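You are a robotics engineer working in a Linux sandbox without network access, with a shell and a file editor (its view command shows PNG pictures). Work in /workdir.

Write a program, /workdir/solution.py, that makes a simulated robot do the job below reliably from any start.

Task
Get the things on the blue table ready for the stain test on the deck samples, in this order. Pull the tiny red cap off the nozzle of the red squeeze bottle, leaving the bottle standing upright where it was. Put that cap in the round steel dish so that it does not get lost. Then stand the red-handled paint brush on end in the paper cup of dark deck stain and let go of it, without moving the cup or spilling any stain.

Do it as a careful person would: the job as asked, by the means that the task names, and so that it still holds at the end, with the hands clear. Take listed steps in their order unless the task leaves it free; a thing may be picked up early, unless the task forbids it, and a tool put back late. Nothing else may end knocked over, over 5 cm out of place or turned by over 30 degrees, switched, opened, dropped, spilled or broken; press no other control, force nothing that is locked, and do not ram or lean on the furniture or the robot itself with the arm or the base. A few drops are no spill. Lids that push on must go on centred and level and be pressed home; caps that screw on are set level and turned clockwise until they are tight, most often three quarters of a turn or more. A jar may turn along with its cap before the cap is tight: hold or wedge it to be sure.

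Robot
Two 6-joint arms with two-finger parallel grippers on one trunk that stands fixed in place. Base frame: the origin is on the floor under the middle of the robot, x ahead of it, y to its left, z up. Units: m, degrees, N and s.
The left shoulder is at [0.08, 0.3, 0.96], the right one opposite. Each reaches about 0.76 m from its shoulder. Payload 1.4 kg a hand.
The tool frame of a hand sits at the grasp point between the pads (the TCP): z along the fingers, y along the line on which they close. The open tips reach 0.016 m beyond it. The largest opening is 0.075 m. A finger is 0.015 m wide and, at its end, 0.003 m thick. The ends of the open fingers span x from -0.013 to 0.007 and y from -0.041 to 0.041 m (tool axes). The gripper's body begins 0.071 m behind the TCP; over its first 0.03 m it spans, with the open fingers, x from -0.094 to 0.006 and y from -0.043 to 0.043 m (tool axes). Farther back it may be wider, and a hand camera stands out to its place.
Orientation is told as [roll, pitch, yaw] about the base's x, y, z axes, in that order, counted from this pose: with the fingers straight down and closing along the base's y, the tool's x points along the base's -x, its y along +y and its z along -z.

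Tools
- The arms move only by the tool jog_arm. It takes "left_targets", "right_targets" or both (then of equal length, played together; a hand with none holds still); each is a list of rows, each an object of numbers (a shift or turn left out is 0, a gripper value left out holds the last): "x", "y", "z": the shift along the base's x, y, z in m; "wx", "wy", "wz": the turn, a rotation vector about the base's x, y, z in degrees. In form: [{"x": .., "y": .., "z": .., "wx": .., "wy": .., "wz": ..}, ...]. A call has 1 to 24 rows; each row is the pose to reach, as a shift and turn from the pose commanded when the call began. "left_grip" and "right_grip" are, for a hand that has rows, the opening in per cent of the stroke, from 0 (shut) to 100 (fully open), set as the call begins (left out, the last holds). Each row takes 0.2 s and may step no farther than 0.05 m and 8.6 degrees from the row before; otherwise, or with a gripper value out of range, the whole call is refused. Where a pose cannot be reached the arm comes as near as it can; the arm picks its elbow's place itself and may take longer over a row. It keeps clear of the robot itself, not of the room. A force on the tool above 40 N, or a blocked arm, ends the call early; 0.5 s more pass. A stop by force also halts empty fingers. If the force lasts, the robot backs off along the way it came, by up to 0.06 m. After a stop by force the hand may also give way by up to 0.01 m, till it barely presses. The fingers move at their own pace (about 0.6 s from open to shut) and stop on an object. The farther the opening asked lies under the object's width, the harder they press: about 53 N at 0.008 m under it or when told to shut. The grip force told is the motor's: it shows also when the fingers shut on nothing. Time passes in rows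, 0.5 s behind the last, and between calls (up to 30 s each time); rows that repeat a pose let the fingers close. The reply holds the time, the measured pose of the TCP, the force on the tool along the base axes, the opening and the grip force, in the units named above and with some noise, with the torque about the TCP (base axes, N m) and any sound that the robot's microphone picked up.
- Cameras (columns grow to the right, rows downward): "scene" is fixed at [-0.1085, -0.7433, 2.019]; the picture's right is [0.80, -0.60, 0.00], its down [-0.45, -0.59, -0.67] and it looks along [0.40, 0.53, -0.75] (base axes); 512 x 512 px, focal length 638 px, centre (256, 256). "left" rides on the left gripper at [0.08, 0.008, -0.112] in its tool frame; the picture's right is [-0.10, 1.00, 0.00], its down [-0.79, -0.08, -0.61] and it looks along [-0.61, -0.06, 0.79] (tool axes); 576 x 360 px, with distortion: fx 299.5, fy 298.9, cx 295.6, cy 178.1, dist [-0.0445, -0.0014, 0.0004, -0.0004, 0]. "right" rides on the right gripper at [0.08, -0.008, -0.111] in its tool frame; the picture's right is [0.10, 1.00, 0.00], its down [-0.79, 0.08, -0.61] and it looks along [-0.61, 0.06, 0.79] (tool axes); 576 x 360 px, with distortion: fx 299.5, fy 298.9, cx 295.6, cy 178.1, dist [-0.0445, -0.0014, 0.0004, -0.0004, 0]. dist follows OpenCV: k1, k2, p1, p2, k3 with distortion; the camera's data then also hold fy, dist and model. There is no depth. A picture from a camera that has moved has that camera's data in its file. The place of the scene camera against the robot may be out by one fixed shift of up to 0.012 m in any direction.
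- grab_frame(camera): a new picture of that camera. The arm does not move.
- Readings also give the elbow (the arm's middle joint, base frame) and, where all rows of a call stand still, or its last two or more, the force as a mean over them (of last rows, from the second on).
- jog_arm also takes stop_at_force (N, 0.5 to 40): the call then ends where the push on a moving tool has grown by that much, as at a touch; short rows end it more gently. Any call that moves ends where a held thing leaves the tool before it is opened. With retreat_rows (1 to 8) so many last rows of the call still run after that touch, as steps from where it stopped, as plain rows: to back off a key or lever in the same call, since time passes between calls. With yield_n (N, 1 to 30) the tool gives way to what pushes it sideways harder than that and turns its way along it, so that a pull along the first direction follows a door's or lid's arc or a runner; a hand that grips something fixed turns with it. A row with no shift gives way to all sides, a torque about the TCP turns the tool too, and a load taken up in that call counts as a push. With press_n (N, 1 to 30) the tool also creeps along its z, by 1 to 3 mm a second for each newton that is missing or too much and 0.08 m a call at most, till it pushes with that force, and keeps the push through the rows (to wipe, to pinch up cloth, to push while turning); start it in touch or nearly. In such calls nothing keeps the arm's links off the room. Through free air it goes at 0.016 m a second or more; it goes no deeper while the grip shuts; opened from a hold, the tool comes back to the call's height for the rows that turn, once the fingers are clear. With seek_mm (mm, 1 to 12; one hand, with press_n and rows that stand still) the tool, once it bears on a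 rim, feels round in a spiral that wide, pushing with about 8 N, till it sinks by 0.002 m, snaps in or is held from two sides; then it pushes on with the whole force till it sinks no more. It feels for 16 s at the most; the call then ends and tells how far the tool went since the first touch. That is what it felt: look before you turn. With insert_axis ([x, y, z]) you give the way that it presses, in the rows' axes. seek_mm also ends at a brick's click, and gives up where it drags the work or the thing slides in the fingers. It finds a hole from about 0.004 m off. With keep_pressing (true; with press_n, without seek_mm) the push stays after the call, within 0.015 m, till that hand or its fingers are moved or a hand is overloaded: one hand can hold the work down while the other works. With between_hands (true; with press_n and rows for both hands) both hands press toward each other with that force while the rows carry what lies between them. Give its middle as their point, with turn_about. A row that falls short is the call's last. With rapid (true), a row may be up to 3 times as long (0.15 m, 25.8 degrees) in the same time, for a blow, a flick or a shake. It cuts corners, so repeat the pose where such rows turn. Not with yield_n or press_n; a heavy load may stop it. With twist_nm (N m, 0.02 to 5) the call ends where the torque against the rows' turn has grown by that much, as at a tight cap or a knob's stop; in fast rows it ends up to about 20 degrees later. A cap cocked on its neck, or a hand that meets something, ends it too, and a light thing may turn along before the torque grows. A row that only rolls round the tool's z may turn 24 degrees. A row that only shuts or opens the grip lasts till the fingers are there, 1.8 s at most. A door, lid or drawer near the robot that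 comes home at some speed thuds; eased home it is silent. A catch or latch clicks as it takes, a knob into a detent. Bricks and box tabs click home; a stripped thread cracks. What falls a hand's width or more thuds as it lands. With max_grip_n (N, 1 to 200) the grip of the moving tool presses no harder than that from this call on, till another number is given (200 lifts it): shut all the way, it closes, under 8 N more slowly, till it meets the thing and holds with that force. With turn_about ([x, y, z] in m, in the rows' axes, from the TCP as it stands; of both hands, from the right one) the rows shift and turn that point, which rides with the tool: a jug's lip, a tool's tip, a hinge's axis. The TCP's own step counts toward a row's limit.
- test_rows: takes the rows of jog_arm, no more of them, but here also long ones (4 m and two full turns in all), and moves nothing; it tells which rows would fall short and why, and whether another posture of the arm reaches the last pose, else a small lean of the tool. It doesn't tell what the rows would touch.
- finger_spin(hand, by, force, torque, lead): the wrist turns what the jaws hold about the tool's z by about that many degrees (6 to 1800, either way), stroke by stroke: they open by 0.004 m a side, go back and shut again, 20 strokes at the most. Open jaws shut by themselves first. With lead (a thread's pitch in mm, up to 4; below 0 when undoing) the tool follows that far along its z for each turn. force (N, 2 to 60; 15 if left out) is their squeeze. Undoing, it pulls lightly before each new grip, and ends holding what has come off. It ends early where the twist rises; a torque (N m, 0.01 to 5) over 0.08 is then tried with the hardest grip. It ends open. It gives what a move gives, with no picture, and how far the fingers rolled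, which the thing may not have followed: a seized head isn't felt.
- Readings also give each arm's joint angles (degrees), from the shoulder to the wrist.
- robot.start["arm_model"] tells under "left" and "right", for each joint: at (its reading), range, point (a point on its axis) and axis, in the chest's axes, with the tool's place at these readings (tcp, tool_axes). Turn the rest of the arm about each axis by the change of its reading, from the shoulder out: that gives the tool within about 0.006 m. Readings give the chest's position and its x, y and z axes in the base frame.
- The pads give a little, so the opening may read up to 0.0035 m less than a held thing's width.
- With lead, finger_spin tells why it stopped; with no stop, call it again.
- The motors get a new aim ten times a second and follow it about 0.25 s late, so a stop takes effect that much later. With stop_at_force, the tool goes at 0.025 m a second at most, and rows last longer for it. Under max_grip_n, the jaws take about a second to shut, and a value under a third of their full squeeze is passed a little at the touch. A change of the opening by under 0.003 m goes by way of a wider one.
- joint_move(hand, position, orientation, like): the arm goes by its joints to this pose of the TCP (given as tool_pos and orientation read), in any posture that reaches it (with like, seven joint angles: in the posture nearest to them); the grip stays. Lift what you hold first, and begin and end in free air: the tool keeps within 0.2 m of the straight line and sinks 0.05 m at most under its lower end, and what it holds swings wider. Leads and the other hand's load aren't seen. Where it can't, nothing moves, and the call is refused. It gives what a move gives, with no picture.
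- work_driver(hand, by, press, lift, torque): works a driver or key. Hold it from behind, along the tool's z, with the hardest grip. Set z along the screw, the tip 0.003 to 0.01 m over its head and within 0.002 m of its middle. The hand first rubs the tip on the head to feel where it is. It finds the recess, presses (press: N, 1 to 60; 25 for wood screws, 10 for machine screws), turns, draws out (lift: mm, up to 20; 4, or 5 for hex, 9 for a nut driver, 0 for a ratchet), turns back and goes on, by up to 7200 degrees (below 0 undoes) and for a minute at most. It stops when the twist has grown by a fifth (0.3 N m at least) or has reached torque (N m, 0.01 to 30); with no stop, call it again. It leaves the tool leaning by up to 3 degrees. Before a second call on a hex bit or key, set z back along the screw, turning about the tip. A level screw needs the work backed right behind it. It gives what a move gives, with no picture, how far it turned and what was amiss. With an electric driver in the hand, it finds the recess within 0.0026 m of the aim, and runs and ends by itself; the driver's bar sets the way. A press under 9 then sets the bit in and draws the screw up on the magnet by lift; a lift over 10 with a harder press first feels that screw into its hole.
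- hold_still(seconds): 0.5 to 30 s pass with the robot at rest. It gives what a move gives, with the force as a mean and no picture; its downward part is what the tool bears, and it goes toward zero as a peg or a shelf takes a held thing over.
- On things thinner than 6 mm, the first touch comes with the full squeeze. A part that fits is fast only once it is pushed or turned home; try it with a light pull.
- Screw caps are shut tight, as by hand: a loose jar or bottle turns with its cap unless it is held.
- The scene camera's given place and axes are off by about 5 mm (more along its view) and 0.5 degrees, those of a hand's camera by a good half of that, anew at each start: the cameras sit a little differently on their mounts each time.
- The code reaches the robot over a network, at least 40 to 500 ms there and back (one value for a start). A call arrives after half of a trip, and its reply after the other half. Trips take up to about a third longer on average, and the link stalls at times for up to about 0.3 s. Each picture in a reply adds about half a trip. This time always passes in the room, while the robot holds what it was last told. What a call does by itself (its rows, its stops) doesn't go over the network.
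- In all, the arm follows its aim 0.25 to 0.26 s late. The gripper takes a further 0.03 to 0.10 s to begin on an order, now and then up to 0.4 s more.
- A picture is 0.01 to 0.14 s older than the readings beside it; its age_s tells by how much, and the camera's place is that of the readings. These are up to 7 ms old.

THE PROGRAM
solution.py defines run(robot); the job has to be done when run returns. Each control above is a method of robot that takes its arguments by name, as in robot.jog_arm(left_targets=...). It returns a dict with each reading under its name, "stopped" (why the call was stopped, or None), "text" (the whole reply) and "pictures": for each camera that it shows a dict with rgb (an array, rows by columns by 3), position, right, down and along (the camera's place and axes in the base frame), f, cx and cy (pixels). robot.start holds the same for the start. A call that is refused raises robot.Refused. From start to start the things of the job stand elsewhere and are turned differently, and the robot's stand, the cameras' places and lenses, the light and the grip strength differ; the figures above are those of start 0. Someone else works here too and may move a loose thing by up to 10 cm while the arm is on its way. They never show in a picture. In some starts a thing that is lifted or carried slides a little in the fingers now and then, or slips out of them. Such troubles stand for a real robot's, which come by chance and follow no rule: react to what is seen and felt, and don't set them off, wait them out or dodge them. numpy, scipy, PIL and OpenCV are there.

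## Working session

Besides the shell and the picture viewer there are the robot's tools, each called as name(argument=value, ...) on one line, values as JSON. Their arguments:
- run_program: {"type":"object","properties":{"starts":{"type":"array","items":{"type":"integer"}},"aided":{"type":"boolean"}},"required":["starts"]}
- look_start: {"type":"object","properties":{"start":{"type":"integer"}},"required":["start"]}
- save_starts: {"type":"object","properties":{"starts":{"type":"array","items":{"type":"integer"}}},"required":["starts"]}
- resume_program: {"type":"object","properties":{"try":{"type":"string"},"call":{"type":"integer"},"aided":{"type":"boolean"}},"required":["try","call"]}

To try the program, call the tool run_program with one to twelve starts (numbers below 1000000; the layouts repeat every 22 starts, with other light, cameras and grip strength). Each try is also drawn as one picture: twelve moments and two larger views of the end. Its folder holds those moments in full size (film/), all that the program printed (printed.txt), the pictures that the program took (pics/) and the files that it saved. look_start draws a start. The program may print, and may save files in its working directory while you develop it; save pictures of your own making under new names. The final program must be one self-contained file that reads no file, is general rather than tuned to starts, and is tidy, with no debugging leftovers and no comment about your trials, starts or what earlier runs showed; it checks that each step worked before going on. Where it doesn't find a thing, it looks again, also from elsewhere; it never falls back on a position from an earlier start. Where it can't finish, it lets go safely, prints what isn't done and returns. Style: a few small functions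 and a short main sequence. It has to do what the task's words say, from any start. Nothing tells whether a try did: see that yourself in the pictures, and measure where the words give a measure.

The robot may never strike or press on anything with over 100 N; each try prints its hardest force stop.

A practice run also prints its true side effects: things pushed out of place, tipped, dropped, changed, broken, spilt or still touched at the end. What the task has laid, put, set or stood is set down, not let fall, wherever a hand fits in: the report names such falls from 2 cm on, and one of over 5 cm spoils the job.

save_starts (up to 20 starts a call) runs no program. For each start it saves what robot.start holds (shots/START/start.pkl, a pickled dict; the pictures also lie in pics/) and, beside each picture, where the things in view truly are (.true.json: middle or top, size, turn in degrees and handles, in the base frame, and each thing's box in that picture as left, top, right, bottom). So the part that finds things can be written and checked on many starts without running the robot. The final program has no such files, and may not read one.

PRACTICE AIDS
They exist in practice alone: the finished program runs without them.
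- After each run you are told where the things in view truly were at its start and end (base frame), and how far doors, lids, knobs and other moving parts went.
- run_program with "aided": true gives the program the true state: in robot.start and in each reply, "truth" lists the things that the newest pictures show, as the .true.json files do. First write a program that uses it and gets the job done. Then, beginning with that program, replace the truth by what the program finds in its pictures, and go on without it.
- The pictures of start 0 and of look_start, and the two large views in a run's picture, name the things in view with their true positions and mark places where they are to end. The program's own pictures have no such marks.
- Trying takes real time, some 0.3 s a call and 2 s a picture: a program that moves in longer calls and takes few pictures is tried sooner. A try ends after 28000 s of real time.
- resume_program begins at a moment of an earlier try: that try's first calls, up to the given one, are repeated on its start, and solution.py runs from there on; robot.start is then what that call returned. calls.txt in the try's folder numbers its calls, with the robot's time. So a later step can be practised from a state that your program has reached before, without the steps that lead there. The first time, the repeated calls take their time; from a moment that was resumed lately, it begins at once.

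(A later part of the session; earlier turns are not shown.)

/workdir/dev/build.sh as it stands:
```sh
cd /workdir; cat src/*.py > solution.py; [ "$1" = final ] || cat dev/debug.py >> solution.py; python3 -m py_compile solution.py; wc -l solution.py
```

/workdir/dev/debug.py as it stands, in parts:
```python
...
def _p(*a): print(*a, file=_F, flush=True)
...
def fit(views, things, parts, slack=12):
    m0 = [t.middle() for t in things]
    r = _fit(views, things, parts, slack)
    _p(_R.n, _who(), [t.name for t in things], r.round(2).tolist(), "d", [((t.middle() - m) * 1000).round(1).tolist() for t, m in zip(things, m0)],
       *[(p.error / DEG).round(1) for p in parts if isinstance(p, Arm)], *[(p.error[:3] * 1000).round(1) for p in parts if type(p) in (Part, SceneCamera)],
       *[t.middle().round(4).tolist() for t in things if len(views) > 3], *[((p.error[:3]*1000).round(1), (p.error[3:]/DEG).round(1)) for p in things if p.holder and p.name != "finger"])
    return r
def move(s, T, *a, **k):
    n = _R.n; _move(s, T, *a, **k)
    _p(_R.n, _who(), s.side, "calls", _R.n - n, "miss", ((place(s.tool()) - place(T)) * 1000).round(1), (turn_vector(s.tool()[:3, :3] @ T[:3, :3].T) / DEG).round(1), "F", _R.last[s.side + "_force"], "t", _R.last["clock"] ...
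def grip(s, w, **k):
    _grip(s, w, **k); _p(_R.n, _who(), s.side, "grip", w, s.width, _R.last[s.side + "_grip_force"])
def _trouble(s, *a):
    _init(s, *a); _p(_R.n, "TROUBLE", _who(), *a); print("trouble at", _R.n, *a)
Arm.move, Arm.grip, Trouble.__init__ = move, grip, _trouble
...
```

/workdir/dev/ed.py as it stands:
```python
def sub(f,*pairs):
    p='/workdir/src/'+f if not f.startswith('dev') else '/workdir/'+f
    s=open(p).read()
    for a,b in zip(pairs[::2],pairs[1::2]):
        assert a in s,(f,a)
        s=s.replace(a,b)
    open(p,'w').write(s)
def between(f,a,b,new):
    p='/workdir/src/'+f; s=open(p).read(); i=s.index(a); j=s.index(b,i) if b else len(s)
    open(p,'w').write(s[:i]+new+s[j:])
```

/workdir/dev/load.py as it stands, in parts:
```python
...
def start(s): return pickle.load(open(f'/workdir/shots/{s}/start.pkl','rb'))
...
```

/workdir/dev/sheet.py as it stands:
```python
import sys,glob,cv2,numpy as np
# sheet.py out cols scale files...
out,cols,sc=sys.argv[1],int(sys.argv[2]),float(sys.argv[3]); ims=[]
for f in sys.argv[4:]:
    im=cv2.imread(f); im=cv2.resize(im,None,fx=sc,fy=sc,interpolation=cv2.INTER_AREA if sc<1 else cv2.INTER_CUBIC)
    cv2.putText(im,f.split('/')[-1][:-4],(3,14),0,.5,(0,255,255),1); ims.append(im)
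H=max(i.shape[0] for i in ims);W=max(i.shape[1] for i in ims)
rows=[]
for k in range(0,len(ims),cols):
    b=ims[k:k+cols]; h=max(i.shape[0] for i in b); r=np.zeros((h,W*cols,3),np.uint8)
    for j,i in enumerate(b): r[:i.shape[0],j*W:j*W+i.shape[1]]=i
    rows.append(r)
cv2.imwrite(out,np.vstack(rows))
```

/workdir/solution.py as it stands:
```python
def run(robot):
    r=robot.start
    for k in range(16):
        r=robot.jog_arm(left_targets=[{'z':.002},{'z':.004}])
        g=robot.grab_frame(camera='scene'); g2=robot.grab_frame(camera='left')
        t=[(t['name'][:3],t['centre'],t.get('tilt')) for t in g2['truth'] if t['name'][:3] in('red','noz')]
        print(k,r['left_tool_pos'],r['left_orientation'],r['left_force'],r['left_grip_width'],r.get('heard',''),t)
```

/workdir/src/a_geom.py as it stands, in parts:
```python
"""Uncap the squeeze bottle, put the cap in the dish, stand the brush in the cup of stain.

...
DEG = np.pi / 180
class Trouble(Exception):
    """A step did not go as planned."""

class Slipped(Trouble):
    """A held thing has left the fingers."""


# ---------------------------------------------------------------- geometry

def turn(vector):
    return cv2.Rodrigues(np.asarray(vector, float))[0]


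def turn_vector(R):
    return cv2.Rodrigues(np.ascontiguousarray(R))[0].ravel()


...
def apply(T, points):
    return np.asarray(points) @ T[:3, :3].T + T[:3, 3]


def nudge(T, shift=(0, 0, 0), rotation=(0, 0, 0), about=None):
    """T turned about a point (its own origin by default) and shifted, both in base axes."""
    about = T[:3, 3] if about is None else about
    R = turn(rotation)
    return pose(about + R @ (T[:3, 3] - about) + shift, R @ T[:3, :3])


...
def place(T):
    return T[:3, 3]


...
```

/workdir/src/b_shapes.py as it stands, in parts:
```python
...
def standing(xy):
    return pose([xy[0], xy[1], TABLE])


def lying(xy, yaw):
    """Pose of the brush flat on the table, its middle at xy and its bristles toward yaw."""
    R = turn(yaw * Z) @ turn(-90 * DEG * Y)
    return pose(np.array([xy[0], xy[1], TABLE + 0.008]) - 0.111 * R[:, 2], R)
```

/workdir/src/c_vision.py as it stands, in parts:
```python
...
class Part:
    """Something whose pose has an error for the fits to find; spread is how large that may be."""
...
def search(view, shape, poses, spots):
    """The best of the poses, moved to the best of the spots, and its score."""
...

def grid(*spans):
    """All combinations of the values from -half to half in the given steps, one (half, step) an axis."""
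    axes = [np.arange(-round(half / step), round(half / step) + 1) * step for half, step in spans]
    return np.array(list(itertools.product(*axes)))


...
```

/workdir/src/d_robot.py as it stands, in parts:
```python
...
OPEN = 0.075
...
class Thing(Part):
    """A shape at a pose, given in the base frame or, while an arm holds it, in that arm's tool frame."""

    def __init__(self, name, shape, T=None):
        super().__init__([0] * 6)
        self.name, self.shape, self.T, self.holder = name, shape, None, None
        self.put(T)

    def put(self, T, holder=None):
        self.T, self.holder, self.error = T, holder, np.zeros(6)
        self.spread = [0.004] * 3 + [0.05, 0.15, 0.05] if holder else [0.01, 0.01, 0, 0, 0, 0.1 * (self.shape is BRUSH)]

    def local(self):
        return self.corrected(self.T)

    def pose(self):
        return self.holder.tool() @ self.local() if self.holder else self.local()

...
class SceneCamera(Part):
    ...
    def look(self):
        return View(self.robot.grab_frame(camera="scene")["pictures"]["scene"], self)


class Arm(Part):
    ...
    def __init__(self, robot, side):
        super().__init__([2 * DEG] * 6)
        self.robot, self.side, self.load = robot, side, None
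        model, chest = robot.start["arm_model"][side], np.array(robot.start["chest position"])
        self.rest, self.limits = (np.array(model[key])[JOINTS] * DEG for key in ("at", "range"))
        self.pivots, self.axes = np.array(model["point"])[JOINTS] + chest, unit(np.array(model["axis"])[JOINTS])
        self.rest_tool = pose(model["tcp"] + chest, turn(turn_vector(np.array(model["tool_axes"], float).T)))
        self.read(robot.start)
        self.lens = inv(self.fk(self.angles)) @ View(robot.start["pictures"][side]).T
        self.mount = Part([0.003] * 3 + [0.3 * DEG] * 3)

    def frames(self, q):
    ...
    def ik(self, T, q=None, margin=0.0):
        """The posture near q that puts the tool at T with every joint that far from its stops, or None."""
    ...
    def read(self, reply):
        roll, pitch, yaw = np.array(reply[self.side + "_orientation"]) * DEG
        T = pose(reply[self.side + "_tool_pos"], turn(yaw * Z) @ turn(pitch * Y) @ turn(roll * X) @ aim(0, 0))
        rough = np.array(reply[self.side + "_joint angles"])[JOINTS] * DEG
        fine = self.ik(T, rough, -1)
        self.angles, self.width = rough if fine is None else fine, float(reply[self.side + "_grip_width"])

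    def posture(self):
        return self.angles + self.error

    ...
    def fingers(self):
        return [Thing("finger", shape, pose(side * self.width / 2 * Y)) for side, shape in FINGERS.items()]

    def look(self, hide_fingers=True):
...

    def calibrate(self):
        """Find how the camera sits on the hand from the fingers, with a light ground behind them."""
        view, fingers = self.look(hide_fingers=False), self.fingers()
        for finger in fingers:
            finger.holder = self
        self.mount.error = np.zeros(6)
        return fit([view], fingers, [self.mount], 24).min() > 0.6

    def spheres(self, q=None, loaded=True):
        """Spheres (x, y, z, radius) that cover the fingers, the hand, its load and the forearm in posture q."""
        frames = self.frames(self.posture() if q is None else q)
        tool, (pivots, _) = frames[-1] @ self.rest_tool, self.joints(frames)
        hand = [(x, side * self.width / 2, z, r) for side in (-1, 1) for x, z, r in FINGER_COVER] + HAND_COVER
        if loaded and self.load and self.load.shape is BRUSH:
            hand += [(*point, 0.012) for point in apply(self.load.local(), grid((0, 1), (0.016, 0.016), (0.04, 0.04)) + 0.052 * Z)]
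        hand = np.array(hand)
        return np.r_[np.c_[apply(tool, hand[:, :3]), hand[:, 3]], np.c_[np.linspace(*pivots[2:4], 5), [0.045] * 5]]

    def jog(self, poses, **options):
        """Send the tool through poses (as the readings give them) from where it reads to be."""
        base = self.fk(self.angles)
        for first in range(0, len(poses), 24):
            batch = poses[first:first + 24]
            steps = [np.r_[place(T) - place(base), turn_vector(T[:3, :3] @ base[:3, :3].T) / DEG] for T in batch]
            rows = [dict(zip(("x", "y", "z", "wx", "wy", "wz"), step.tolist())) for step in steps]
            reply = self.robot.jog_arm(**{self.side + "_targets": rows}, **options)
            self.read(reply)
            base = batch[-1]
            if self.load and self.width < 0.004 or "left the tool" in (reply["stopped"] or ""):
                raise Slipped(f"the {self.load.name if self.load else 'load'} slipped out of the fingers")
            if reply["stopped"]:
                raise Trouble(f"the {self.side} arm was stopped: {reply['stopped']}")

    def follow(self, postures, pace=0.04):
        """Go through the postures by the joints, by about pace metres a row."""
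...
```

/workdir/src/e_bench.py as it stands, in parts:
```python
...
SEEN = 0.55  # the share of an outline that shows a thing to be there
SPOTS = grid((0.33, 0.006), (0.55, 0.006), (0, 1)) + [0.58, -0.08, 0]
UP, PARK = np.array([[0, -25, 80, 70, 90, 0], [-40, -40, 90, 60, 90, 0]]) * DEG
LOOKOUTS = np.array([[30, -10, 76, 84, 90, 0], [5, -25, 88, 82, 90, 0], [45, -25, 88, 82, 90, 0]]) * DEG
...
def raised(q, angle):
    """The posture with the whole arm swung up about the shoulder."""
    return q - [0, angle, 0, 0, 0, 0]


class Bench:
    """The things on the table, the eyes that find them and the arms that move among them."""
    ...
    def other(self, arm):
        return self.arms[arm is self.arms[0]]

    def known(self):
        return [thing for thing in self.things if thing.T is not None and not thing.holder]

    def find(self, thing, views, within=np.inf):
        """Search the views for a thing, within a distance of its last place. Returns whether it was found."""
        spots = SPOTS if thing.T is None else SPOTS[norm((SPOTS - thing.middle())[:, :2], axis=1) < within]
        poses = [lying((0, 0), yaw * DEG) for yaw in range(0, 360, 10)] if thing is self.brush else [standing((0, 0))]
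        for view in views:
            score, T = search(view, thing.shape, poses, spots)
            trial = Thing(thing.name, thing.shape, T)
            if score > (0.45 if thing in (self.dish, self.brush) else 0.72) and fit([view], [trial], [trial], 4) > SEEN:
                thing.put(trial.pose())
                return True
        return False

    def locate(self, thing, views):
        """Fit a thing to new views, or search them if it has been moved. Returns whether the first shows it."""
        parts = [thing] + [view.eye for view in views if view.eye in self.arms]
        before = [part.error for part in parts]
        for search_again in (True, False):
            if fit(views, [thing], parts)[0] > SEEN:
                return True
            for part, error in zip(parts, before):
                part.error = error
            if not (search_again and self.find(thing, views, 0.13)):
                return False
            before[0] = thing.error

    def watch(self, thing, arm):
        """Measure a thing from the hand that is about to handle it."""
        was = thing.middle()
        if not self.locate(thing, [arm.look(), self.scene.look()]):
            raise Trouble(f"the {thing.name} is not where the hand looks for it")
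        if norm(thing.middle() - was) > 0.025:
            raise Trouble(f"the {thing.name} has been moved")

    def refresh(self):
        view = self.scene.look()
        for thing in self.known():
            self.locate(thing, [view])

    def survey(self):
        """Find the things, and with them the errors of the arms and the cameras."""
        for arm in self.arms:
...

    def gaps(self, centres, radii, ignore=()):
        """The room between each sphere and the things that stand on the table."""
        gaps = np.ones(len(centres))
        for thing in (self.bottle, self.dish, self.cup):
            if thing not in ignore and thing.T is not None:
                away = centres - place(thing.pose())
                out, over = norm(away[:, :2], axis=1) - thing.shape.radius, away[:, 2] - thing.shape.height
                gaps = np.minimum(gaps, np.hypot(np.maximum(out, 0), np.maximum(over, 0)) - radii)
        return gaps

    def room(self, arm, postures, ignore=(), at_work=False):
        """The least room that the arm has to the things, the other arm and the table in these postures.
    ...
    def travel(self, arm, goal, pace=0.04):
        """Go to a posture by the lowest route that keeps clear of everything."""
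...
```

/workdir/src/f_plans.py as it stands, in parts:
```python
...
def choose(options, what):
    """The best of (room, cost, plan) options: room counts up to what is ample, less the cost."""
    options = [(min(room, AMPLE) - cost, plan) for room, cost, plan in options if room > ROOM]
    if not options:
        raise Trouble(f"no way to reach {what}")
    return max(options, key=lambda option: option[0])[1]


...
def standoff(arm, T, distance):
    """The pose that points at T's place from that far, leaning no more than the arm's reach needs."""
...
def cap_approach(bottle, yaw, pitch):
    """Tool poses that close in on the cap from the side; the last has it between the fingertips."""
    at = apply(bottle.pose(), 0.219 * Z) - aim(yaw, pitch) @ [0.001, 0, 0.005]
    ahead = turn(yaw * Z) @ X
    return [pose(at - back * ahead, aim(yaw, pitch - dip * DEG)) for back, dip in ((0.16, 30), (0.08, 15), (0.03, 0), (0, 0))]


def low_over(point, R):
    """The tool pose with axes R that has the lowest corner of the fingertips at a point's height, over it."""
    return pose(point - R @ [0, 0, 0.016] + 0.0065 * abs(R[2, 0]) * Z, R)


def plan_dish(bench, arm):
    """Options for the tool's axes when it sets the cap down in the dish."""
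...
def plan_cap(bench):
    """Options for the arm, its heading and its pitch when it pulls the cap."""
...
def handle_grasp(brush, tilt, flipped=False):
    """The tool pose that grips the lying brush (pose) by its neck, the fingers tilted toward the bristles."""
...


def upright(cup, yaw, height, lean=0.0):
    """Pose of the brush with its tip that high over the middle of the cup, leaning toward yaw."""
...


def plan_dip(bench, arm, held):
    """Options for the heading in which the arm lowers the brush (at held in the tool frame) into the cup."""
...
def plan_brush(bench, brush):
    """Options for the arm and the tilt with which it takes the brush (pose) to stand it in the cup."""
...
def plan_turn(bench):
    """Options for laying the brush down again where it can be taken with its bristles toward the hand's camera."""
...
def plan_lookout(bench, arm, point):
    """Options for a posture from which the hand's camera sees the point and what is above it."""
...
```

```bash
cd /workdir; head -4 runs/010_start3/printed.txt; cat runs/007_start1/printed.txt | tail -14; python3 dev/sheet.py dev/s.jpg 3 0.7 $(ls runs/010_start3/pics/*left.png | sed -n '1p;2p;6p;9p;11p;12p')
```

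```text
0 [0.6743, 0.1483, 1.1073] [29.4, -86.1, -43.5] [-0.7, 0.9, -0.2] 0.007  [('red', [0.665, 0.146, 1.007], 0), ('noz', [0.666, 0.146, 1.119], 1), ('red', [0.808, 0.162, 1.082], 0)]
1 [0.6742, 0.1485, 1.1072] [25.7, -85.6, -39.8] [-10.0, 2.7, -3.7] 0.0069  [('red', [0.665, 0.146, 1.007], 0), ('noz', [0.666, 0.146, 1.119], 1), ('red', [0.808, 0.162, 1.082], 0)]
2 [0.6742, 0.1487, 1.1075] [22.4, -85.0, -36.5] [-5.9, 0.9, -2.6] 0.0069  [('red', [0.665, 0.146, 1.007], 0), ('noz', [0.666, 0.146, 1.119], 2), ('red', [0.808, 0.162, 1.082], 0)]
3 [0.6739, 0.1484, 1.1077] [20.8, -84.6, -34.9] [-6.5, 1.3, -4.2] 0.0069  [('red', [0.665, 0.146, 1.007], 0), ('noz', [0.666, 0.146, 1.119], 2), ('red', [0.808, 0.162, 1.082], 0)]
 t=13.9 l at [0.5504 0.1769 1.1031] err [ 0.3 -0.1 -0.3] rot [ 0.1  0.1 -0. ] F [-1.7 -0.4  0.2] w 0.0263 gf 0.0   
in t=15.5 l at [0.5864 0.168  1.1021] err [-0.4 -0.1 -0.9] rot [ 0.1  0.1 -0.2] F [-6.5  1.8 -1.1] w 0.0263 gf 0.1   
in t=17.0 l at [0.5875 0.1684 1.1029] err [ 0.7  0.3 -0.1] rot [ 0.1 -0.   0.1] F [-2.1  1.4  1.2] w 0.0263 gf 0.1   
 t=21.0 l at [0.5883 0.1699 1.1049] err [0.8 1.5 2. ] rot [-0.1 -0.2  0.4] F [-2.7  1.4  1.3] w 0.0074 gf 41.5   
pull t=23.3 l at [0.5888 0.1702 1.1052] err [ 0.5  0.3 -7.7] rot [ 0.2  0.7 -0.1] F [-4.4  1.2 -1.8] w 0.0074 gf 40.8   
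[('red squeeze bottle', [0.579, 0.168, 1.007]), ('nozzle cap', [0.579, 0.167, 1.119]), ('red can cap', [0.808, 0.162, 1.082])]
pull t=26.0 l at [0.5891 0.1698 1.1057] err [ 0.3 -0.4 -7.5] rot [ 0.3  1.1 -0.1] F [-1.7  0.  -2.4] w 0.0074 gf 41.2   
[('red squeeze bottle', [0.579, 0.169, 1.007]), ('nozzle cap', [0.58, 0.167, 1.119]), ('red can cap', [0.808, 0.162, 1.082])]
pull t=28.7 l at [0.5891 0.1693 1.1062] err [ 0.  -0.5 -7.5] rot [0.3 1.2 0.1] F [-0.9 -0.1 -4.3] w 0.0074 gf 41.2   
[('red squeeze bottle', [0.579, 0.168, 1.007]), ('nozzle cap', [0.58, 0.167, 1.119]), ('red can cap', [0.808, 0.162, 1.082])]
pull t=31.4 l at [0.5912 0.1691 1.1227] err [ 2.1 -0.2  8.5] rot [-0.4 -1.5 -0.1] F [ 1.2  0.  -2.8] w 0.0074 gf 40.5   pop
[('red squeeze bottle', [0.579, 0.169, 1.006]), ('nozzle cap', [0.582, 0.167, 1.137]), ('red can cap', [0.808, 0.162, 1.082])]
pull t=34.1 l at [0.5918 0.1697 1.133 ] err [0.6 0.6 2.3] rot [-0.1 -0.6 -0. ] F [-0.3  0.6 -2.5] w 0.0074 gf 41.7   
[('red squeeze bottle', [0.579, 0.169, 1.006]), ('nozzle cap', [0.582, 0.167, 1.147])]
```

View /workdir/dev/s.jpg

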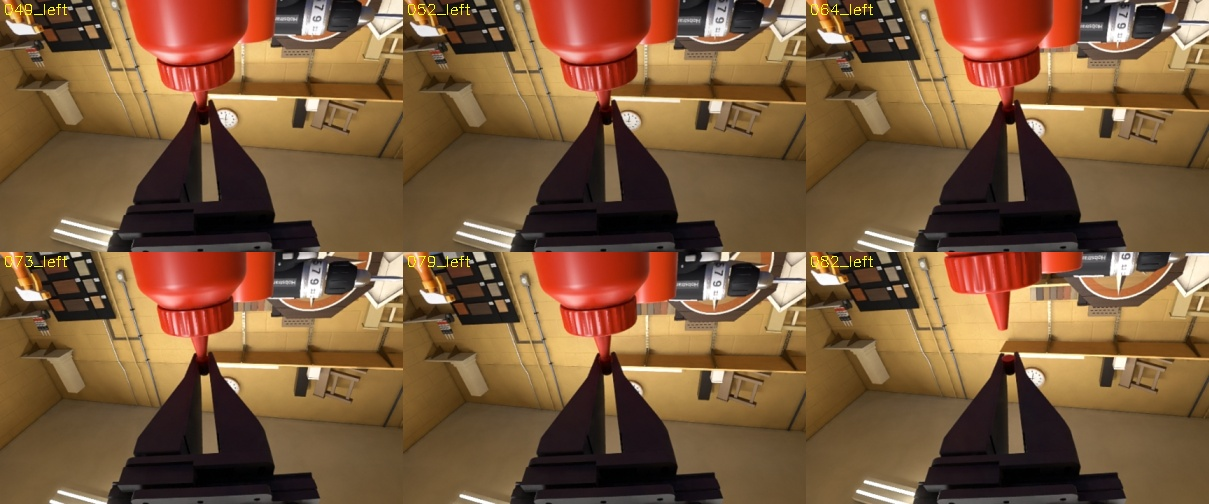

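```bash
cd /workdir; cat > dev/e5.py <<'E'
def run(robot):
    arm=Arm(robot,'left') if 'arm_model' in robot.start and 'left' in robot.start.get('pictures',{}) else None
    r=robot.start
    def rd(r):
        roll, pitch, yaw = np.array(r["left_orientation"]) * DEG
        return pose(r["left_tool_pos"], turn(yaw * Z) @ turn(pitch * Y) @ turn(roll * X) @ aim(0, 0))
    T0=rd(r)
    for k in range(16):
        T=rd(r); d=place(T0)-place(T); d[2]=.004; w=turn_vector(T0[:3,:3]@T[:3,:3].T)/DEG
        rows=[dict(zip(('x','y','z','wx','wy','wz'),(np.r_[d,w]*s).tolist())) for s in (.5,1)]
        r=robot.jog_arm(left_targets=rows); T=rd(r)
        g2=robot.grab_frame(camera='left')
        t=[(t['centre'],t.get('tilt')) for t in g2['truth'] if t['name'][:5] in('red s','nozzl')]
        print(k,((place(T)-place(T0))*1000).round(1),(turn_vector(T[:3,:3]@T0[:3,:3].T)/DEG).round(1),r['left_force'],r.get('heard',''),t)
        if r.get('heard'): break
E
cat src/[a-d]*.py dev/e5.py > solution.py
```

```text
(no output)
```

resume_program(try="runs/009_start3", call=36, aided=true)

```text
start 3: the program ran to its end; ended at 75 s after 16 calls; force stops 0; side effects: ketchup/cap is still touched; picture: runs/011_start3/film.png
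truly, at the start (base frame, m): red squeeze bottle middle [0.665, 0.147, 1.006], turned -76.0 degrees; steel parts dish middle [0.512, 0.15, 0.921], turned -69.0 degrees; paint brush middle [0.403, -0.072, 0.908], turned -114.0 degrees; stain cup top [0.552, -0.142, 0.905], turned 77.0 degrees
truly, at the end (base frame, m): red squeeze bottle middle [0.665, 0.147, 1.006], turned -76.0 degrees; nozzle cap middle [0.665, 0.146, 1.132], turned -76.0 degrees; steel parts dish middle [0.512, 0.15, 0.921], turned -69.0 degrees; paint brush middle [0.403, -0.072, 0.908], turned -114.0 degrees; red can cap middle [0.808, 0.162, 1.082], turned -165.0 degrees; spray paint can middle [0.808, 0.162, 0.991], turned -165.0 degrees; drill clutch ring middle [0.917, 0.256, 1.108], turned to 210.0 degrees (shut 0.0, open 330.0); cordless drill middle [0.926, 0.212, 1.044], turned -78.0 degrees; drill chuck middle [0.909, 0.295, 1.108], turned to 0.0 degrees (shut 0.0, open 360.0); black battery pack middle [0.923, 0.229, 0.925], turned -78.0 degrees; cup of deck stain middle [0.552, -0.142, 0.956], turned 77.0 degrees; plastic deck sample middle [0.877, -0.112, 0.988], turned -89.0 degrees
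truly, parts that move: drill direction switch slides from 0 (shut) to 6 (open) mm: 0 at the start, 0 to 0 on the way, 0 at the end; drill clutch ring turns from 0 (shut) to 330 (open) degrees: 210 at the start, 210 to 210 on the way, 210 at the end; drill chuck turns from 0 (shut) to 360 (open) degrees: 0 at the start, 0 to 0 on the way, 0 at the end
0 [ 0.6 -0.7  0.2] [0.1 0.2 0. ] [-0.7, 0.9, -0.2]  [([0.665, 0.146, 1.007], 0), ([0.666, 0.146, 1.119], 1)]
1 [0.4 0.1 0.3] [0.1 0.5 0.1] [-3.2, 1.3, -1.9]  [([0.665, 0.146, 1.007], 0), ([0.666, 0.146, 1.119], 1)]
2 [ 0.2 -0.3  0.5] [0.2 0.7 0. ] [-0.9, -0.3, -0.2]  [([0.665, 0.146, 1.007], 0), ([0.665, 0.146, 1.119], 2)]
3 [ 0.2 -0.1  0.6] [0.2 0.7 0. ] [-0.8, 0.2, -0.2]  [([0.665, 0.146, 1.007], 0), ([0.665, 0.146, 1.119], 1)]
4 [0.2 0.  0.8] [0.3 0.7 0. ] [0.6, -1.0, -1.1]  [([0.665, 0.146, 1.007], 0), ([0.666, 0.146, 1.119], 1)]
5 [ 0.3 -1.2  0.7] [0.3 0.6 0. ] [-3.6, 1.0, -1.4]  [([0.665, 0.146, 1.007], 0), ([0.666, 0.146, 1.119], 1)]
6 [0.5 0.6 0.9] [0.2 0.5 0. ] [2.1, -1.3, -1.0]  [([0.665, 0.146, 1.007], 0), ([0.666, 0.146, 1.119], 1)]
7 [ 0.7  0.7 13.2] [-0.4 -1.6  0.1] [0.9, -1.3, -1.2] pop [([0.665, 0.147, 1.006], 0), ([0.665, 0.146, 1.132], 1)]
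```

```bash
cd /workdir; python3 - <<'E'
exec(open('/workdir/dev/ed.py').read())
between('e_bench.py',"    def find(self","    def gaps(self",'''    def find(self, thing, views, within=np.inf):
        """Search the views for a thing, within a distance of its last place. Returns whether it was found."""
        poses, spots = [standing((0, 0))], SPOTS
        if thing.holder:
            tool, T = thing.holder.tool(), thing.pose()
            poses = [nudge(T, rotation=swing * DEG * tool[:3, 1], about=place(tool)) for swing in range(-60, 61, 3)]
            spots = grid((0.008, 0.004), (0.008, 0.004), (0.03, 0.005))
        elif thing is self.brush:
            poses = [lying((0, 0), yaw * DEG) for yaw in range(0, 360, 10)]
        if thing.T is not None and not thing.holder:
            spots = SPOTS[norm((SPOTS - thing.middle())[:, :2], axis=1) < within]
        for view in views:
            score, T = search(view, thing.shape, poses, spots)
            if score > (0.45 if thing in (self.dish, self.brush) else 0.72):
                trial = Thing(thing.name, thing.shape)
                trial.put(T, thing.holder)
                if fit([view], [trial], [trial], 4) > SEEN:
                    thing.put(trial.pose(), thing.holder)
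                    return True
        return False

    def locate(self, thing, views, arm=None):
        """Fit a thing and an arm's error to new views, searching them if need be. Returns whether they show it."""
        parts = [thing, arm] if arm else [thing]
        for search_again in (True, False):
            before = [part.error for part in parts]
            shares = fit(views, [thing], parts).ravel()
            if (shares[:2].max() if thing.holder else shares[0]) > SEEN:
                return True
            for part, error in zip(parts, before):
                part.error = error
            if not (search_again and self.find(thing, views, 0.13)):
                return False

    def watch(self, thing, arm):
        """Measure a thing with an arm's camera and the scene camera; it has to be about where it was."""
        was, views = thing.middle(), [arm.look(), self.scene.look()]
        if not self.locate(thing, views, arm):
            raise Trouble(f"the {thing.name} is not where the {arm.side} hand looks for it")
        if norm(thing.middle() - was) > 0.025:
            raise Trouble(f"the {thing.name} has been moved")
        return views

    def refresh(self):
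        """Notice things that have been moved; returns those that the scene camera does not show."""
        views = [self.scene.look()]
        return [thing for thing in self.known() if not self.locate(thing, views)]

    def look_around(self):
        """Views of the table from the scene camera and from the free hands."""
        views = [self.scene.look()]
        for arm in self.arms:
            if not arm.load:
                for q in LOOKOUTS:
                    self.travel(arm, q)
                    arm.calibrate()
                    views.append(arm.look())
                self.travel(arm, PARK)
        return views

    def survey(self):
        """Find the things, and with them the errors of the arms and the cameras."""
        for arm in self.arms:
            arm.follow([UP, PARK])
        views = self.look_around()
        for thing in self.things:
            self.find(thing, views[:1])
        fit(views, self.known(), [self.scene, *self.arms, *self.known(), *views[1:]], 36)
        for arm in self.arms:
            arm.spread = [0.4 * DEG] * 6
        for thing in self.things:
            if thing.T is None:
                self.find(thing, views[1:])

    def require(self, thing):
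        """Make sure that a thing's place is known, looking from the hands if the scene camera does not show it."""
        if thing in self.refresh() or thing.T is None:
            if not self.find(thing, self.look_around()):
                raise Trouble(f"the {thing.name} was not found")

''')
between('d_robot.py',"    def put(self","    def local",'''    def put(self, T, holder=None):
        """Set the pose (base frame, or None if it is not known) and the arm that holds the thing."""
        self.T, self.holder, self.error = inv(holder.tool()) @ T if holder else T, holder, np.zeros(6)
        on_table = [0.01, 0.01, 0, 0, 0, 0.1 * (self.shape is BRUSH)]
        self.spread = [0.004] * 3 + [0.03, 0.1, 0.03] if holder else on_table

''')
between('d_robot.py',"    def calibrate","    def spheres",'''    def calibrate(self):
        """Find how the camera sits on the hand from the fingers; this needs a light ground behind them."""
        if not self.calibrated:
            view, fingers = self.look(hide_fingers=False), self.fingers()
            self.mount.error = np.zeros(6)
            self.calibrated = fit([view], fingers, [self.mount], 24).min() > 0.55

''')
sub('d_robot.py','''        return [Thing("finger", shape, pose(side * self.width / 2 * Y)) for side, shape in FINGERS.items()]''',
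'''        return [Thing("finger", FINGERS[side], self.tool() @ pose(side * self.width / 2 * Y), self) for side in FINGERS]''',
"def __init__(self, name, shape, T=None):","def __init__(self, name, shape, T=None, holder=None):",
"        self.name, self.shape, self.T, self.holder = name, shape, None, None\n        self.put(T)\n","        self.name, self.shape = name, shape\n        self.put(T, holder)\n",
"        self.mount = Part([0.003] * 3 + [0.3 * DEG] * 3)\n","        self.mount, self.calibrated = Part([0.003] * 3 + [0.3 * DEG] * 3), False\n",
'''            if self.load and self.width < 0.004 or "left the tool" in (reply["stopped"] or ""):
                raise Slipped(f"the {self.load.name if self.load else 'load'} slipped out of the fingers")
''','''            if self.load and (self.width < 0.004 or "left the tool" in (reply["stopped"] or "")):
                lost, self.load = self.load, None
                lost.put(None)
                raise Trouble(f"the {lost.name} slipped out of the fingers")
''')
sub('e_bench.py','''                trial = Thing(thing.name, thing.shape)
                trial.put(T, thing.holder)
''','''                trial = Thing(thing.name, thing.shape, T, thing.holder)
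''')
sub('a_geom.py','''

class Slipped(Trouble):
    """A held thing has left the fingers."""
''','')
sub('c_vision.py',"def grid(",'''def red_specks(view, height):
    """Places at that height where the view shows something red of the cap's size, with their areas."""
    _, _, stats, centres = cv2.connectedComponentsWithStats((view.maps["red"] > 0.4).astype(np.uint8) * view.clear)
    camera = view.camera()
    rays = np.c_[(centres - view.centre) / view.f, np.ones(len(centres))] @ camera[:3, :3].T
    depths = (height - camera[2, 3]) / np.minimum(rays[:, 2], -1e-6)
    areas = stats[:, 4] * depths ** 2 / view.f.prod() / norm(rays, axis=1)
    return (place(camera) + depths[:, None] * rays)[(areas > 30e-6) & (areas < 220e-6) & (stats[:, 4] > 5)]


def grid(''')
E
cat > src/g_steps.py <<'E'
# ---------------------------------------------------------------- the steps

HOVER, FLOOR = 0.14, 0.007  # heights of the brush's tip: clear of the cup's rim, and just over its bottom
LEAN, WITHDRAW = 11 * DEG, np.array([-0.08, 0, 0.03])


def take_hold(arm, thing, thinnest, thickest):
    arm.grip(0)
    if not thinnest < arm.width < thickest:
        raise Trouble(f"the fingers missed the {thing.name}")
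    thing.put(thing.pose(), arm)
    arm.load = thing


def let_go(arm, width):
    thing, arm.load = arm.load, None
    thing.put(thing.pose())
    arm.grip(width)


def lift(arm):
    arm.follow([raised(arm.posture(), 14 * DEG)], 0.015)


def set_down(arm, T, width):
    """Lower the load until the tool is at T, and let go of it."""
    arm.move(nudge(T, 0.012 * Z), within=0.004)
    arm.move(T, pace=0.005, within=0.003)
    let_go(arm, width)


def tug(arm):
    """Pull upward by degrees, holding the yielding wrist to its pose, until the hand rises."""
    start = arm.tool()
    for _ in range(20):
        arm.move(nudge(start, (place(arm.tool())[2] - place(start)[2] + 0.004) * Z), pace=0.003)
        if place(arm.tool())[2] > place(start)[2] + 0.009:
            return
    raise Trouble("the cap does not come off")


def pull_cap(bench):
    bottle = bench.bottle
    bench.require(bottle)
    arm, yaw, pitch = choose(plan_cap(bench), "the cap")
    arm.grip(0.045)
    bench.travel(arm, arm.ik(cap_approach(bottle, yaw, pitch)[0]))
    for stage in (1, 2, 3, 3):
        bench.watch(bottle, arm)
        arm.move(cap_approach(bottle, yaw, pitch)[stage], within=0.002 if stage == 3 else 0.005)
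    bench.cap.put(bottle.pose() @ pose(0.213 * Z))
    take_hold(arm, bench.cap, 0.004, 0.012)
    tug(arm)
    bottle.shape = BOTTLE
    arm.move(nudge(cap_approach(bottle, yaw, pitch)[3], 0.025 * Z))
    arm.look()
    arm.move(nudge(cap_approach(bottle, yaw, pitch)[1], 0.02 * Z))
    bench.watch(bottle, arm)


def cap_in_dish(bench, view):
    middle = apply(bench.dish.pose(), DISH_FLOOR * Z)
    return (norm(red_specks(view, middle[2]) - middle, axis=1) < 0.065).any()


def put_cap_in_dish(bench):
    arm = bench.cap.holder
    if not arm:
        raise Trouble("cap lost")
    bench.require(bench.dish)
    R = choose(plan_dish(bench, arm), "the dish")

    def target():
        return low_over(apply(bench.dish.pose(), DISH_FLOOR * Z), R)

    bench.travel(arm, arm.ik(standoff(arm, target(), 0.11)), 0.025)
    bench.watch(bench.dish, arm)
    set_down(arm, target(), 0.04)
    arm.move(standoff(arm, target(), 0.11))
    if not any(cap_in_dish(bench, view) for view in bench.watch(bench.dish, arm)):
        raise Trouble("the cap is not seen in the dish")
    bench.travel(arm, PARK)


def pick_brush(bench, arm, tilt, flipped=False):
    def target():
        return handle_grasp(bench.brush.pose(), tilt, flipped)

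    arm.grip(0.06)
    bench.travel(arm, arm.ik(standoff(arm, target(), 0.11)))
    bench.watch(bench.brush, arm)
    arm.move(standoff(arm, target(), 0.035), within=0.005)
    bench.watch(bench.brush, arm)
    arm.move(nudge(target(), 0.008 * Z), within=0.003)
    bench.watch(bench.brush, arm)
    arm.move(target(), pace=0.005, within=0.0025)
    take_hold(arm, bench.brush, 0.014, 0.034)
    lift(arm)


def turn_brush(bench):
    arm, tilt, flipped, laid = choose(plan_turn(bench), "the brush")
    pick_brush(bench, arm, tilt, flipped)
    T = laid @ inv(bench.brush.local())
    bench.travel(arm, raised(arm.ik(T), 12 * DEG), 0.025)
    set_down(arm, T, 0.06)
    bench.brush.put(laid)
    lift(arm)
    bench.travel(arm, PARK)
    bench.require(bench.brush)


def fetch_brush(bench):
    bench.require(bench.brush)
    if not any(room > ROOM for room, _, _ in plan_brush(bench, bench.brush.pose())):
        turn_brush(bench)
    pick_brush(bench, *choose(plan_brush(bench, bench.brush.pose()), "the brush"))


def dip_brush(bench):
    """Lower the held brush into the cup while the other hand's camera and the scene camera watch both."""
    brush, cup, arm = bench.brush, bench.cup, bench.brush.holder
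    watcher = bench.other(arm)
    bench.refresh()
    yaw = choose(plan_dip(bench, arm, brush.local()), "the cup")

    def target(height, lean=0.0):
        return upright(cup, yaw, height, lean) @ inv(brush.local())

    bench.travel(arm, arm.ik(target(HOVER)), 0.025)
    bench.travel(watcher, choose(plan_lookout(bench, watcher, apply(cup.pose(), 0.11 * Z)), "a view of the cup"))
    for shape, height in ((BRUSH, 0.125), (BRUSH, 0.08), (HANDLE, 0.04), (HANDLE, 0.015), (HANDLE, FLOOR)):
        views, brush.shape = bench.watch(cup, watcher) + [arm.look()], shape
        seen, brush.shape = bench.locate(brush, views, arm), BRUSH
        if not seen:
            raise Trouble("the brush is not seen over the cup")
        arm.move(target(height), pace=0.008, within=0.002)
    arm.move(target(FLOOR, LEAN), pace=0.006)
    let_go(arm, OPEN)
    brush.put(None)
    arm.move(nudge(arm.tool(), turn(yaw * Z) @ WITHDRAW))
    bench.travel(arm, PARK)
    return bench.watch(cup, watcher)


def brush_in_cup(bench, view):
    """Whether the view shows the handle rising from the cup."""
    leans = [upright(bench.cup, yaw * DEG, FLOOR, lean * DEG) for yaw in range(0, 360, 15) for lean in (4, 14, 19, 24)]
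    poses = [T @ pose(R=turn(spin * DEG * Z)) for T in leans for spin in (0, 60, 120)]
    return search(view, HANDLE, poses, grid((0.012, 0.004), (0.012, 0.004), (0, 1)))[0] > 0.6


def stand_brush(bench):
    if not bench.brush.holder:
        if bench.brush.T is None and brush_in_cup(bench, bench.scene.look()):
            return
        fetch_brush(bench)
    if not any(brush_in_cup(bench, view) for view in dip_brush(bench)):
        raise Trouble("the brush is not seen standing in the cup")


def stand_clear(bench):
    """Lift the hands away from the things, and park those that hold nothing."""
    for arm in bench.arms:
        if not arm.load and arm.width < 0.04:
            arm.grip(0.045)
        if bench.room(arm, [arm.posture()]) < 0.03:
            lift(arm)
    for arm in bench.arms:
        if not arm.load and norm(arm.posture() - PARK) > 0.2:
            bench.travel(arm, PARK)


def run(robot):
    bench = Bench(robot)
    steps = [(pull_cap, "pull the cap off the bottle"), (put_cap_in_dish, "put the cap in the dish"),
             (stand_brush, "stand the brush in the cup")]
    bench.survey()
    tries = 0
    while steps and tries < 4:
        try:
            if tries:
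                stand_clear(bench)
            steps[0][0](bench)
            steps, tries = steps[1:], 0
        except (Trouble, robot.Refused) as trouble:
            print(f"Could not yet {steps[0][1]}: {trouble}.")
            tries += 1
    stand_clear(bench)
    print("Not done: " + ", ".join(name for _, name in steps) + "." if steps else "All done.")
E
python3 - <<'E'
exec(open('/workdir/dev/ed.py').read())
sub('dev/debug.py',"def _trouble",'''_bic, _rs = brush_in_cup, red_specks
def brush_in_cup(b, v):
    r = _bic(b, v); _p(_R.n, "brush_in_cup", r); return r
def red_specks(v, h):
    r = _rs(v, h); _p(_R.n, "specks", r.round(3).tolist()); return r
def _trouble''','; print("trouble at", _R.n, *a)','; print("at call", _R.n, end=": ")')
E
sh dev/build.sh
```

```text
1062 solution.py
```

run_program(starts=[44,46,50,52])

```text
start 44: the program ran to its end; ended at 151 s after 107 calls; force stops 0; side effects: ketchup/cap was dropped, not set down; picture: runs/012_start44/film.png
truly, at the start (base frame, m): red squeeze bottle middle [0.727, 0.015, 1.006], turned -180.0 degrees; nozzle cap middle [0.727, 0.015, 1.119], turned -180.0 degrees; steel parts dish middle [0.454, 0.183, 0.921], turned 121.0 degrees; paint brush middle [0.442, -0.085, 0.908], turned -28.0 degrees; stain cup top [0.634, -0.24, 0.905], turned 45.0 degrees
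truly, at the end (base frame, m): red squeeze bottle middle [0.727, 0.015, 0.995]; nozzle cap middle [0.563, 0.227, 0.904], turned 79.0 degrees; steel parts dish middle [0.454, 0.183, 0.921], turned 121.0 degrees; paint brush middle [0.442, -0.085, 0.908], turned -28.0 degrees
truly, parts that move: drill direction switch slides from 0 (shut) to 6 (open) mm: 0 at the start, 0 to 0 on the way, 0 at the end; drill clutch ring turns from 0 (shut) to 330 (open) degrees: 210 at the start, 210 to 210 on the way, 210 at the end; drill trigger slides from 0 (shut) to 8 (open) mm: -0 at the start, -0 to -0 on the way, -0 at the end; drill chuck turns from 0 (shut) to 360 (open) degrees: 0 at the start, 0 to 0 on the way, 0 at the end
at call 57: Could not yet pull the cap off the bottle: the cap does not come off.
at call 58: Could not yet pull the cap off the bottle: the cap slipped out of the fingers.
at call 83: Could not yet pull the cap off the bottle: the fingers missed the cap.
at call 104: Could not yet pull the cap off the bottle: the fingers missed the cap.
Not done: pull the cap off the bottle, put the cap in the dish, stand the brush in the cup.

start 46: the program ran to its end; ended at 171 s after 130 calls; force stops 0; side effects: ketchup/cap was dropped, not set down; picture: runs/012_start46/film.png
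truly, at the start (base frame, m): red squeeze bottle middle [0.788, 0.303, 1.006], turned 23.0 degrees; steel parts dish middle [0.451, 0.174, 0.921], turned -96.0 degrees; paint brush middle [0.448, -0.069, 0.908], turned -129.0 degrees; cup of deck stain middle [0.647, -0.199, 0.956], turned -50.0 degrees
truly, at the end (base frame, m): red squeeze bottle middle [0.787, 0.304, 0.995]; steel parts dish middle [0.451, 0.174, 0.921], turned -96.0 degrees; paint brush middle [0.448, -0.069, 0.908], turned -129.0 degrees
truly, parts that move: drill chuck turns from 0 (shut) to 360 (open) degrees: 0 at the start, 0 to 0 on the way, 0 at the end; drill clutch ring turns from 0 (shut) to 330 (open) degrees: 210 at the start, 210 to 210 on the way, 210 at the end; drill direction switch slides from 0 (shut) to 6 (open) mm: 0 at the start, 0 to 0 on the way, 0 at the end
at call 58: Could not yet pull the cap off the bottle: the bottle is not where the left hand looks for it.
at call 79: Could not yet pull the cap off the bottle: the cap slipped out of the fingers.
at call 103: Could not yet pull the cap off the bottle: the fingers missed the cap.
at call 127: Could not yet pull the cap off the bottle: the fingers missed the cap.
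Not done: pull the cap off the bottle, put the cap in the dish, stand the brush in the cup.

start 50: the program ran to its end; ended at 184 s after 118 calls; force stops 0; side effects: ketchup/cap was dropped, not set down; nozzle cap was let fall 23 cm into its place; picture: runs/012_start50/film.png
truly, at the start (base frame, m): red squeeze bottle middle [0.747, -0.036, 1.006], turned -109.0 degrees; nozzle cap middle [0.747, -0.036, 1.119], turned -109.0 degrees; steel parts dish middle [0.471, 0.036, 0.921], turned -150.0 degrees; paint brush middle [0.431, -0.15, 0.908], turned -159.0 degrees; stain cup top [0.564, -0.356, 0.905], turned -120.0 degrees; cup of deck stain middle [0.564, -0.356, 0.956], turned -120.0 degrees
truly, at the end (base frame, m): red squeeze bottle middle [0.747, -0.035, 0.995]; steel parts dish middle [0.471, 0.036, 0.921], turned -150.0 degrees; paint brush middle [0.431, -0.15, 0.908], turned -159.0 degrees; stain cup top [0.564, -0.356, 0.905], turned -120.0 degrees
truly, parts that move: drill direction switch slides from 0 (shut) to 6 (open) mm: 0 at the start, 0 to 0 on the way, 0 at the end; drill trigger slides from 0 (shut) to 8 (open) mm: -0 at the start, -0 to -0 on the way, -0 at the end; drill clutch ring turns from 0 (shut) to 330 (open) degrees: 210 at the start, 210 to 210 on the way, 210 at the end; drill chuck turns from 0 (shut) to 360 (open) degrees: 0 at the start, 0 to 0 on the way, 0 at the end
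at call 50: Could not yet pull the cap off the bottle: the bottle is not where the right hand looks for it.
at call 68: Could not yet pull the cap off the bottle: the cap slipped out of the fingers.
at call 94: Could not yet pull the cap off the bottle: the fingers missed the cap.
at call 115: Could not yet pull the cap off the bottle: the fingers missed the cap.
Not done: pull the cap off the bottle, put the cap in the dish, stand the brush in the cup.

start 52: the program ran to its end; ended at 339 s after 208 calls; force stops 0; side effects: none; picture: runs/012_start52/film.png
truly, at the start (base frame, m): red squeeze bottle middle [0.679, 0.071, 1.006], turned -134.0 degrees; nozzle cap middle [0.679, 0.071, 1.119], turned -134.0 degrees; steel parts dish middle [0.433, 0.167, 0.921], turned -10.0 degrees; paint brush middle [0.494, -0.077, 0.908], turned -151.0 degrees; stain cup top [0.56, -0.338, 0.905], turned 126.0 degrees; cup of deck stain middle [0.56, -0.338, 0.956], turned 126.0 degrees
truly, at the end (base frame, m): red squeeze bottle middle [0.681, 0.072, 1.006], turned -133.0 degrees; nozzle cap middle [0.456, 0.158, 0.918], turned -110.0 degrees; steel parts dish middle [0.433, 0.167, 0.921], turned -9.0 degrees; paint brush middle [0.589, -0.342, 1.01], turned 173.0 degrees; stain cup top [0.56, -0.338, 0.905], turned 126.0 degrees
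truly, parts that move: drill chuck turns from 0 (shut) to 360 (open) degrees: 0 at the start, 0 to 0 on the way, 0 at the end; drill clutch ring turns from 0 (shut) to 330 (open) degrees: 210 at the start, 210 to 210 on the way, 210 at the end; drill direction switch slides from 0 (shut) to 6 (open) mm: 0 at the start, 0 to 0 on the way, 0 at the end; drill trigger slides from 0 (shut) to 8 (open) mm: -0 at the start, -0 to -0 on the way, -0 at the end
at call 56: Could not yet pull the cap off the bottle: the cap slipped out of the fingers.
at call 113: Could not yet stand the brush in the cup: the brush slipped out of the fingers.
All done.
```

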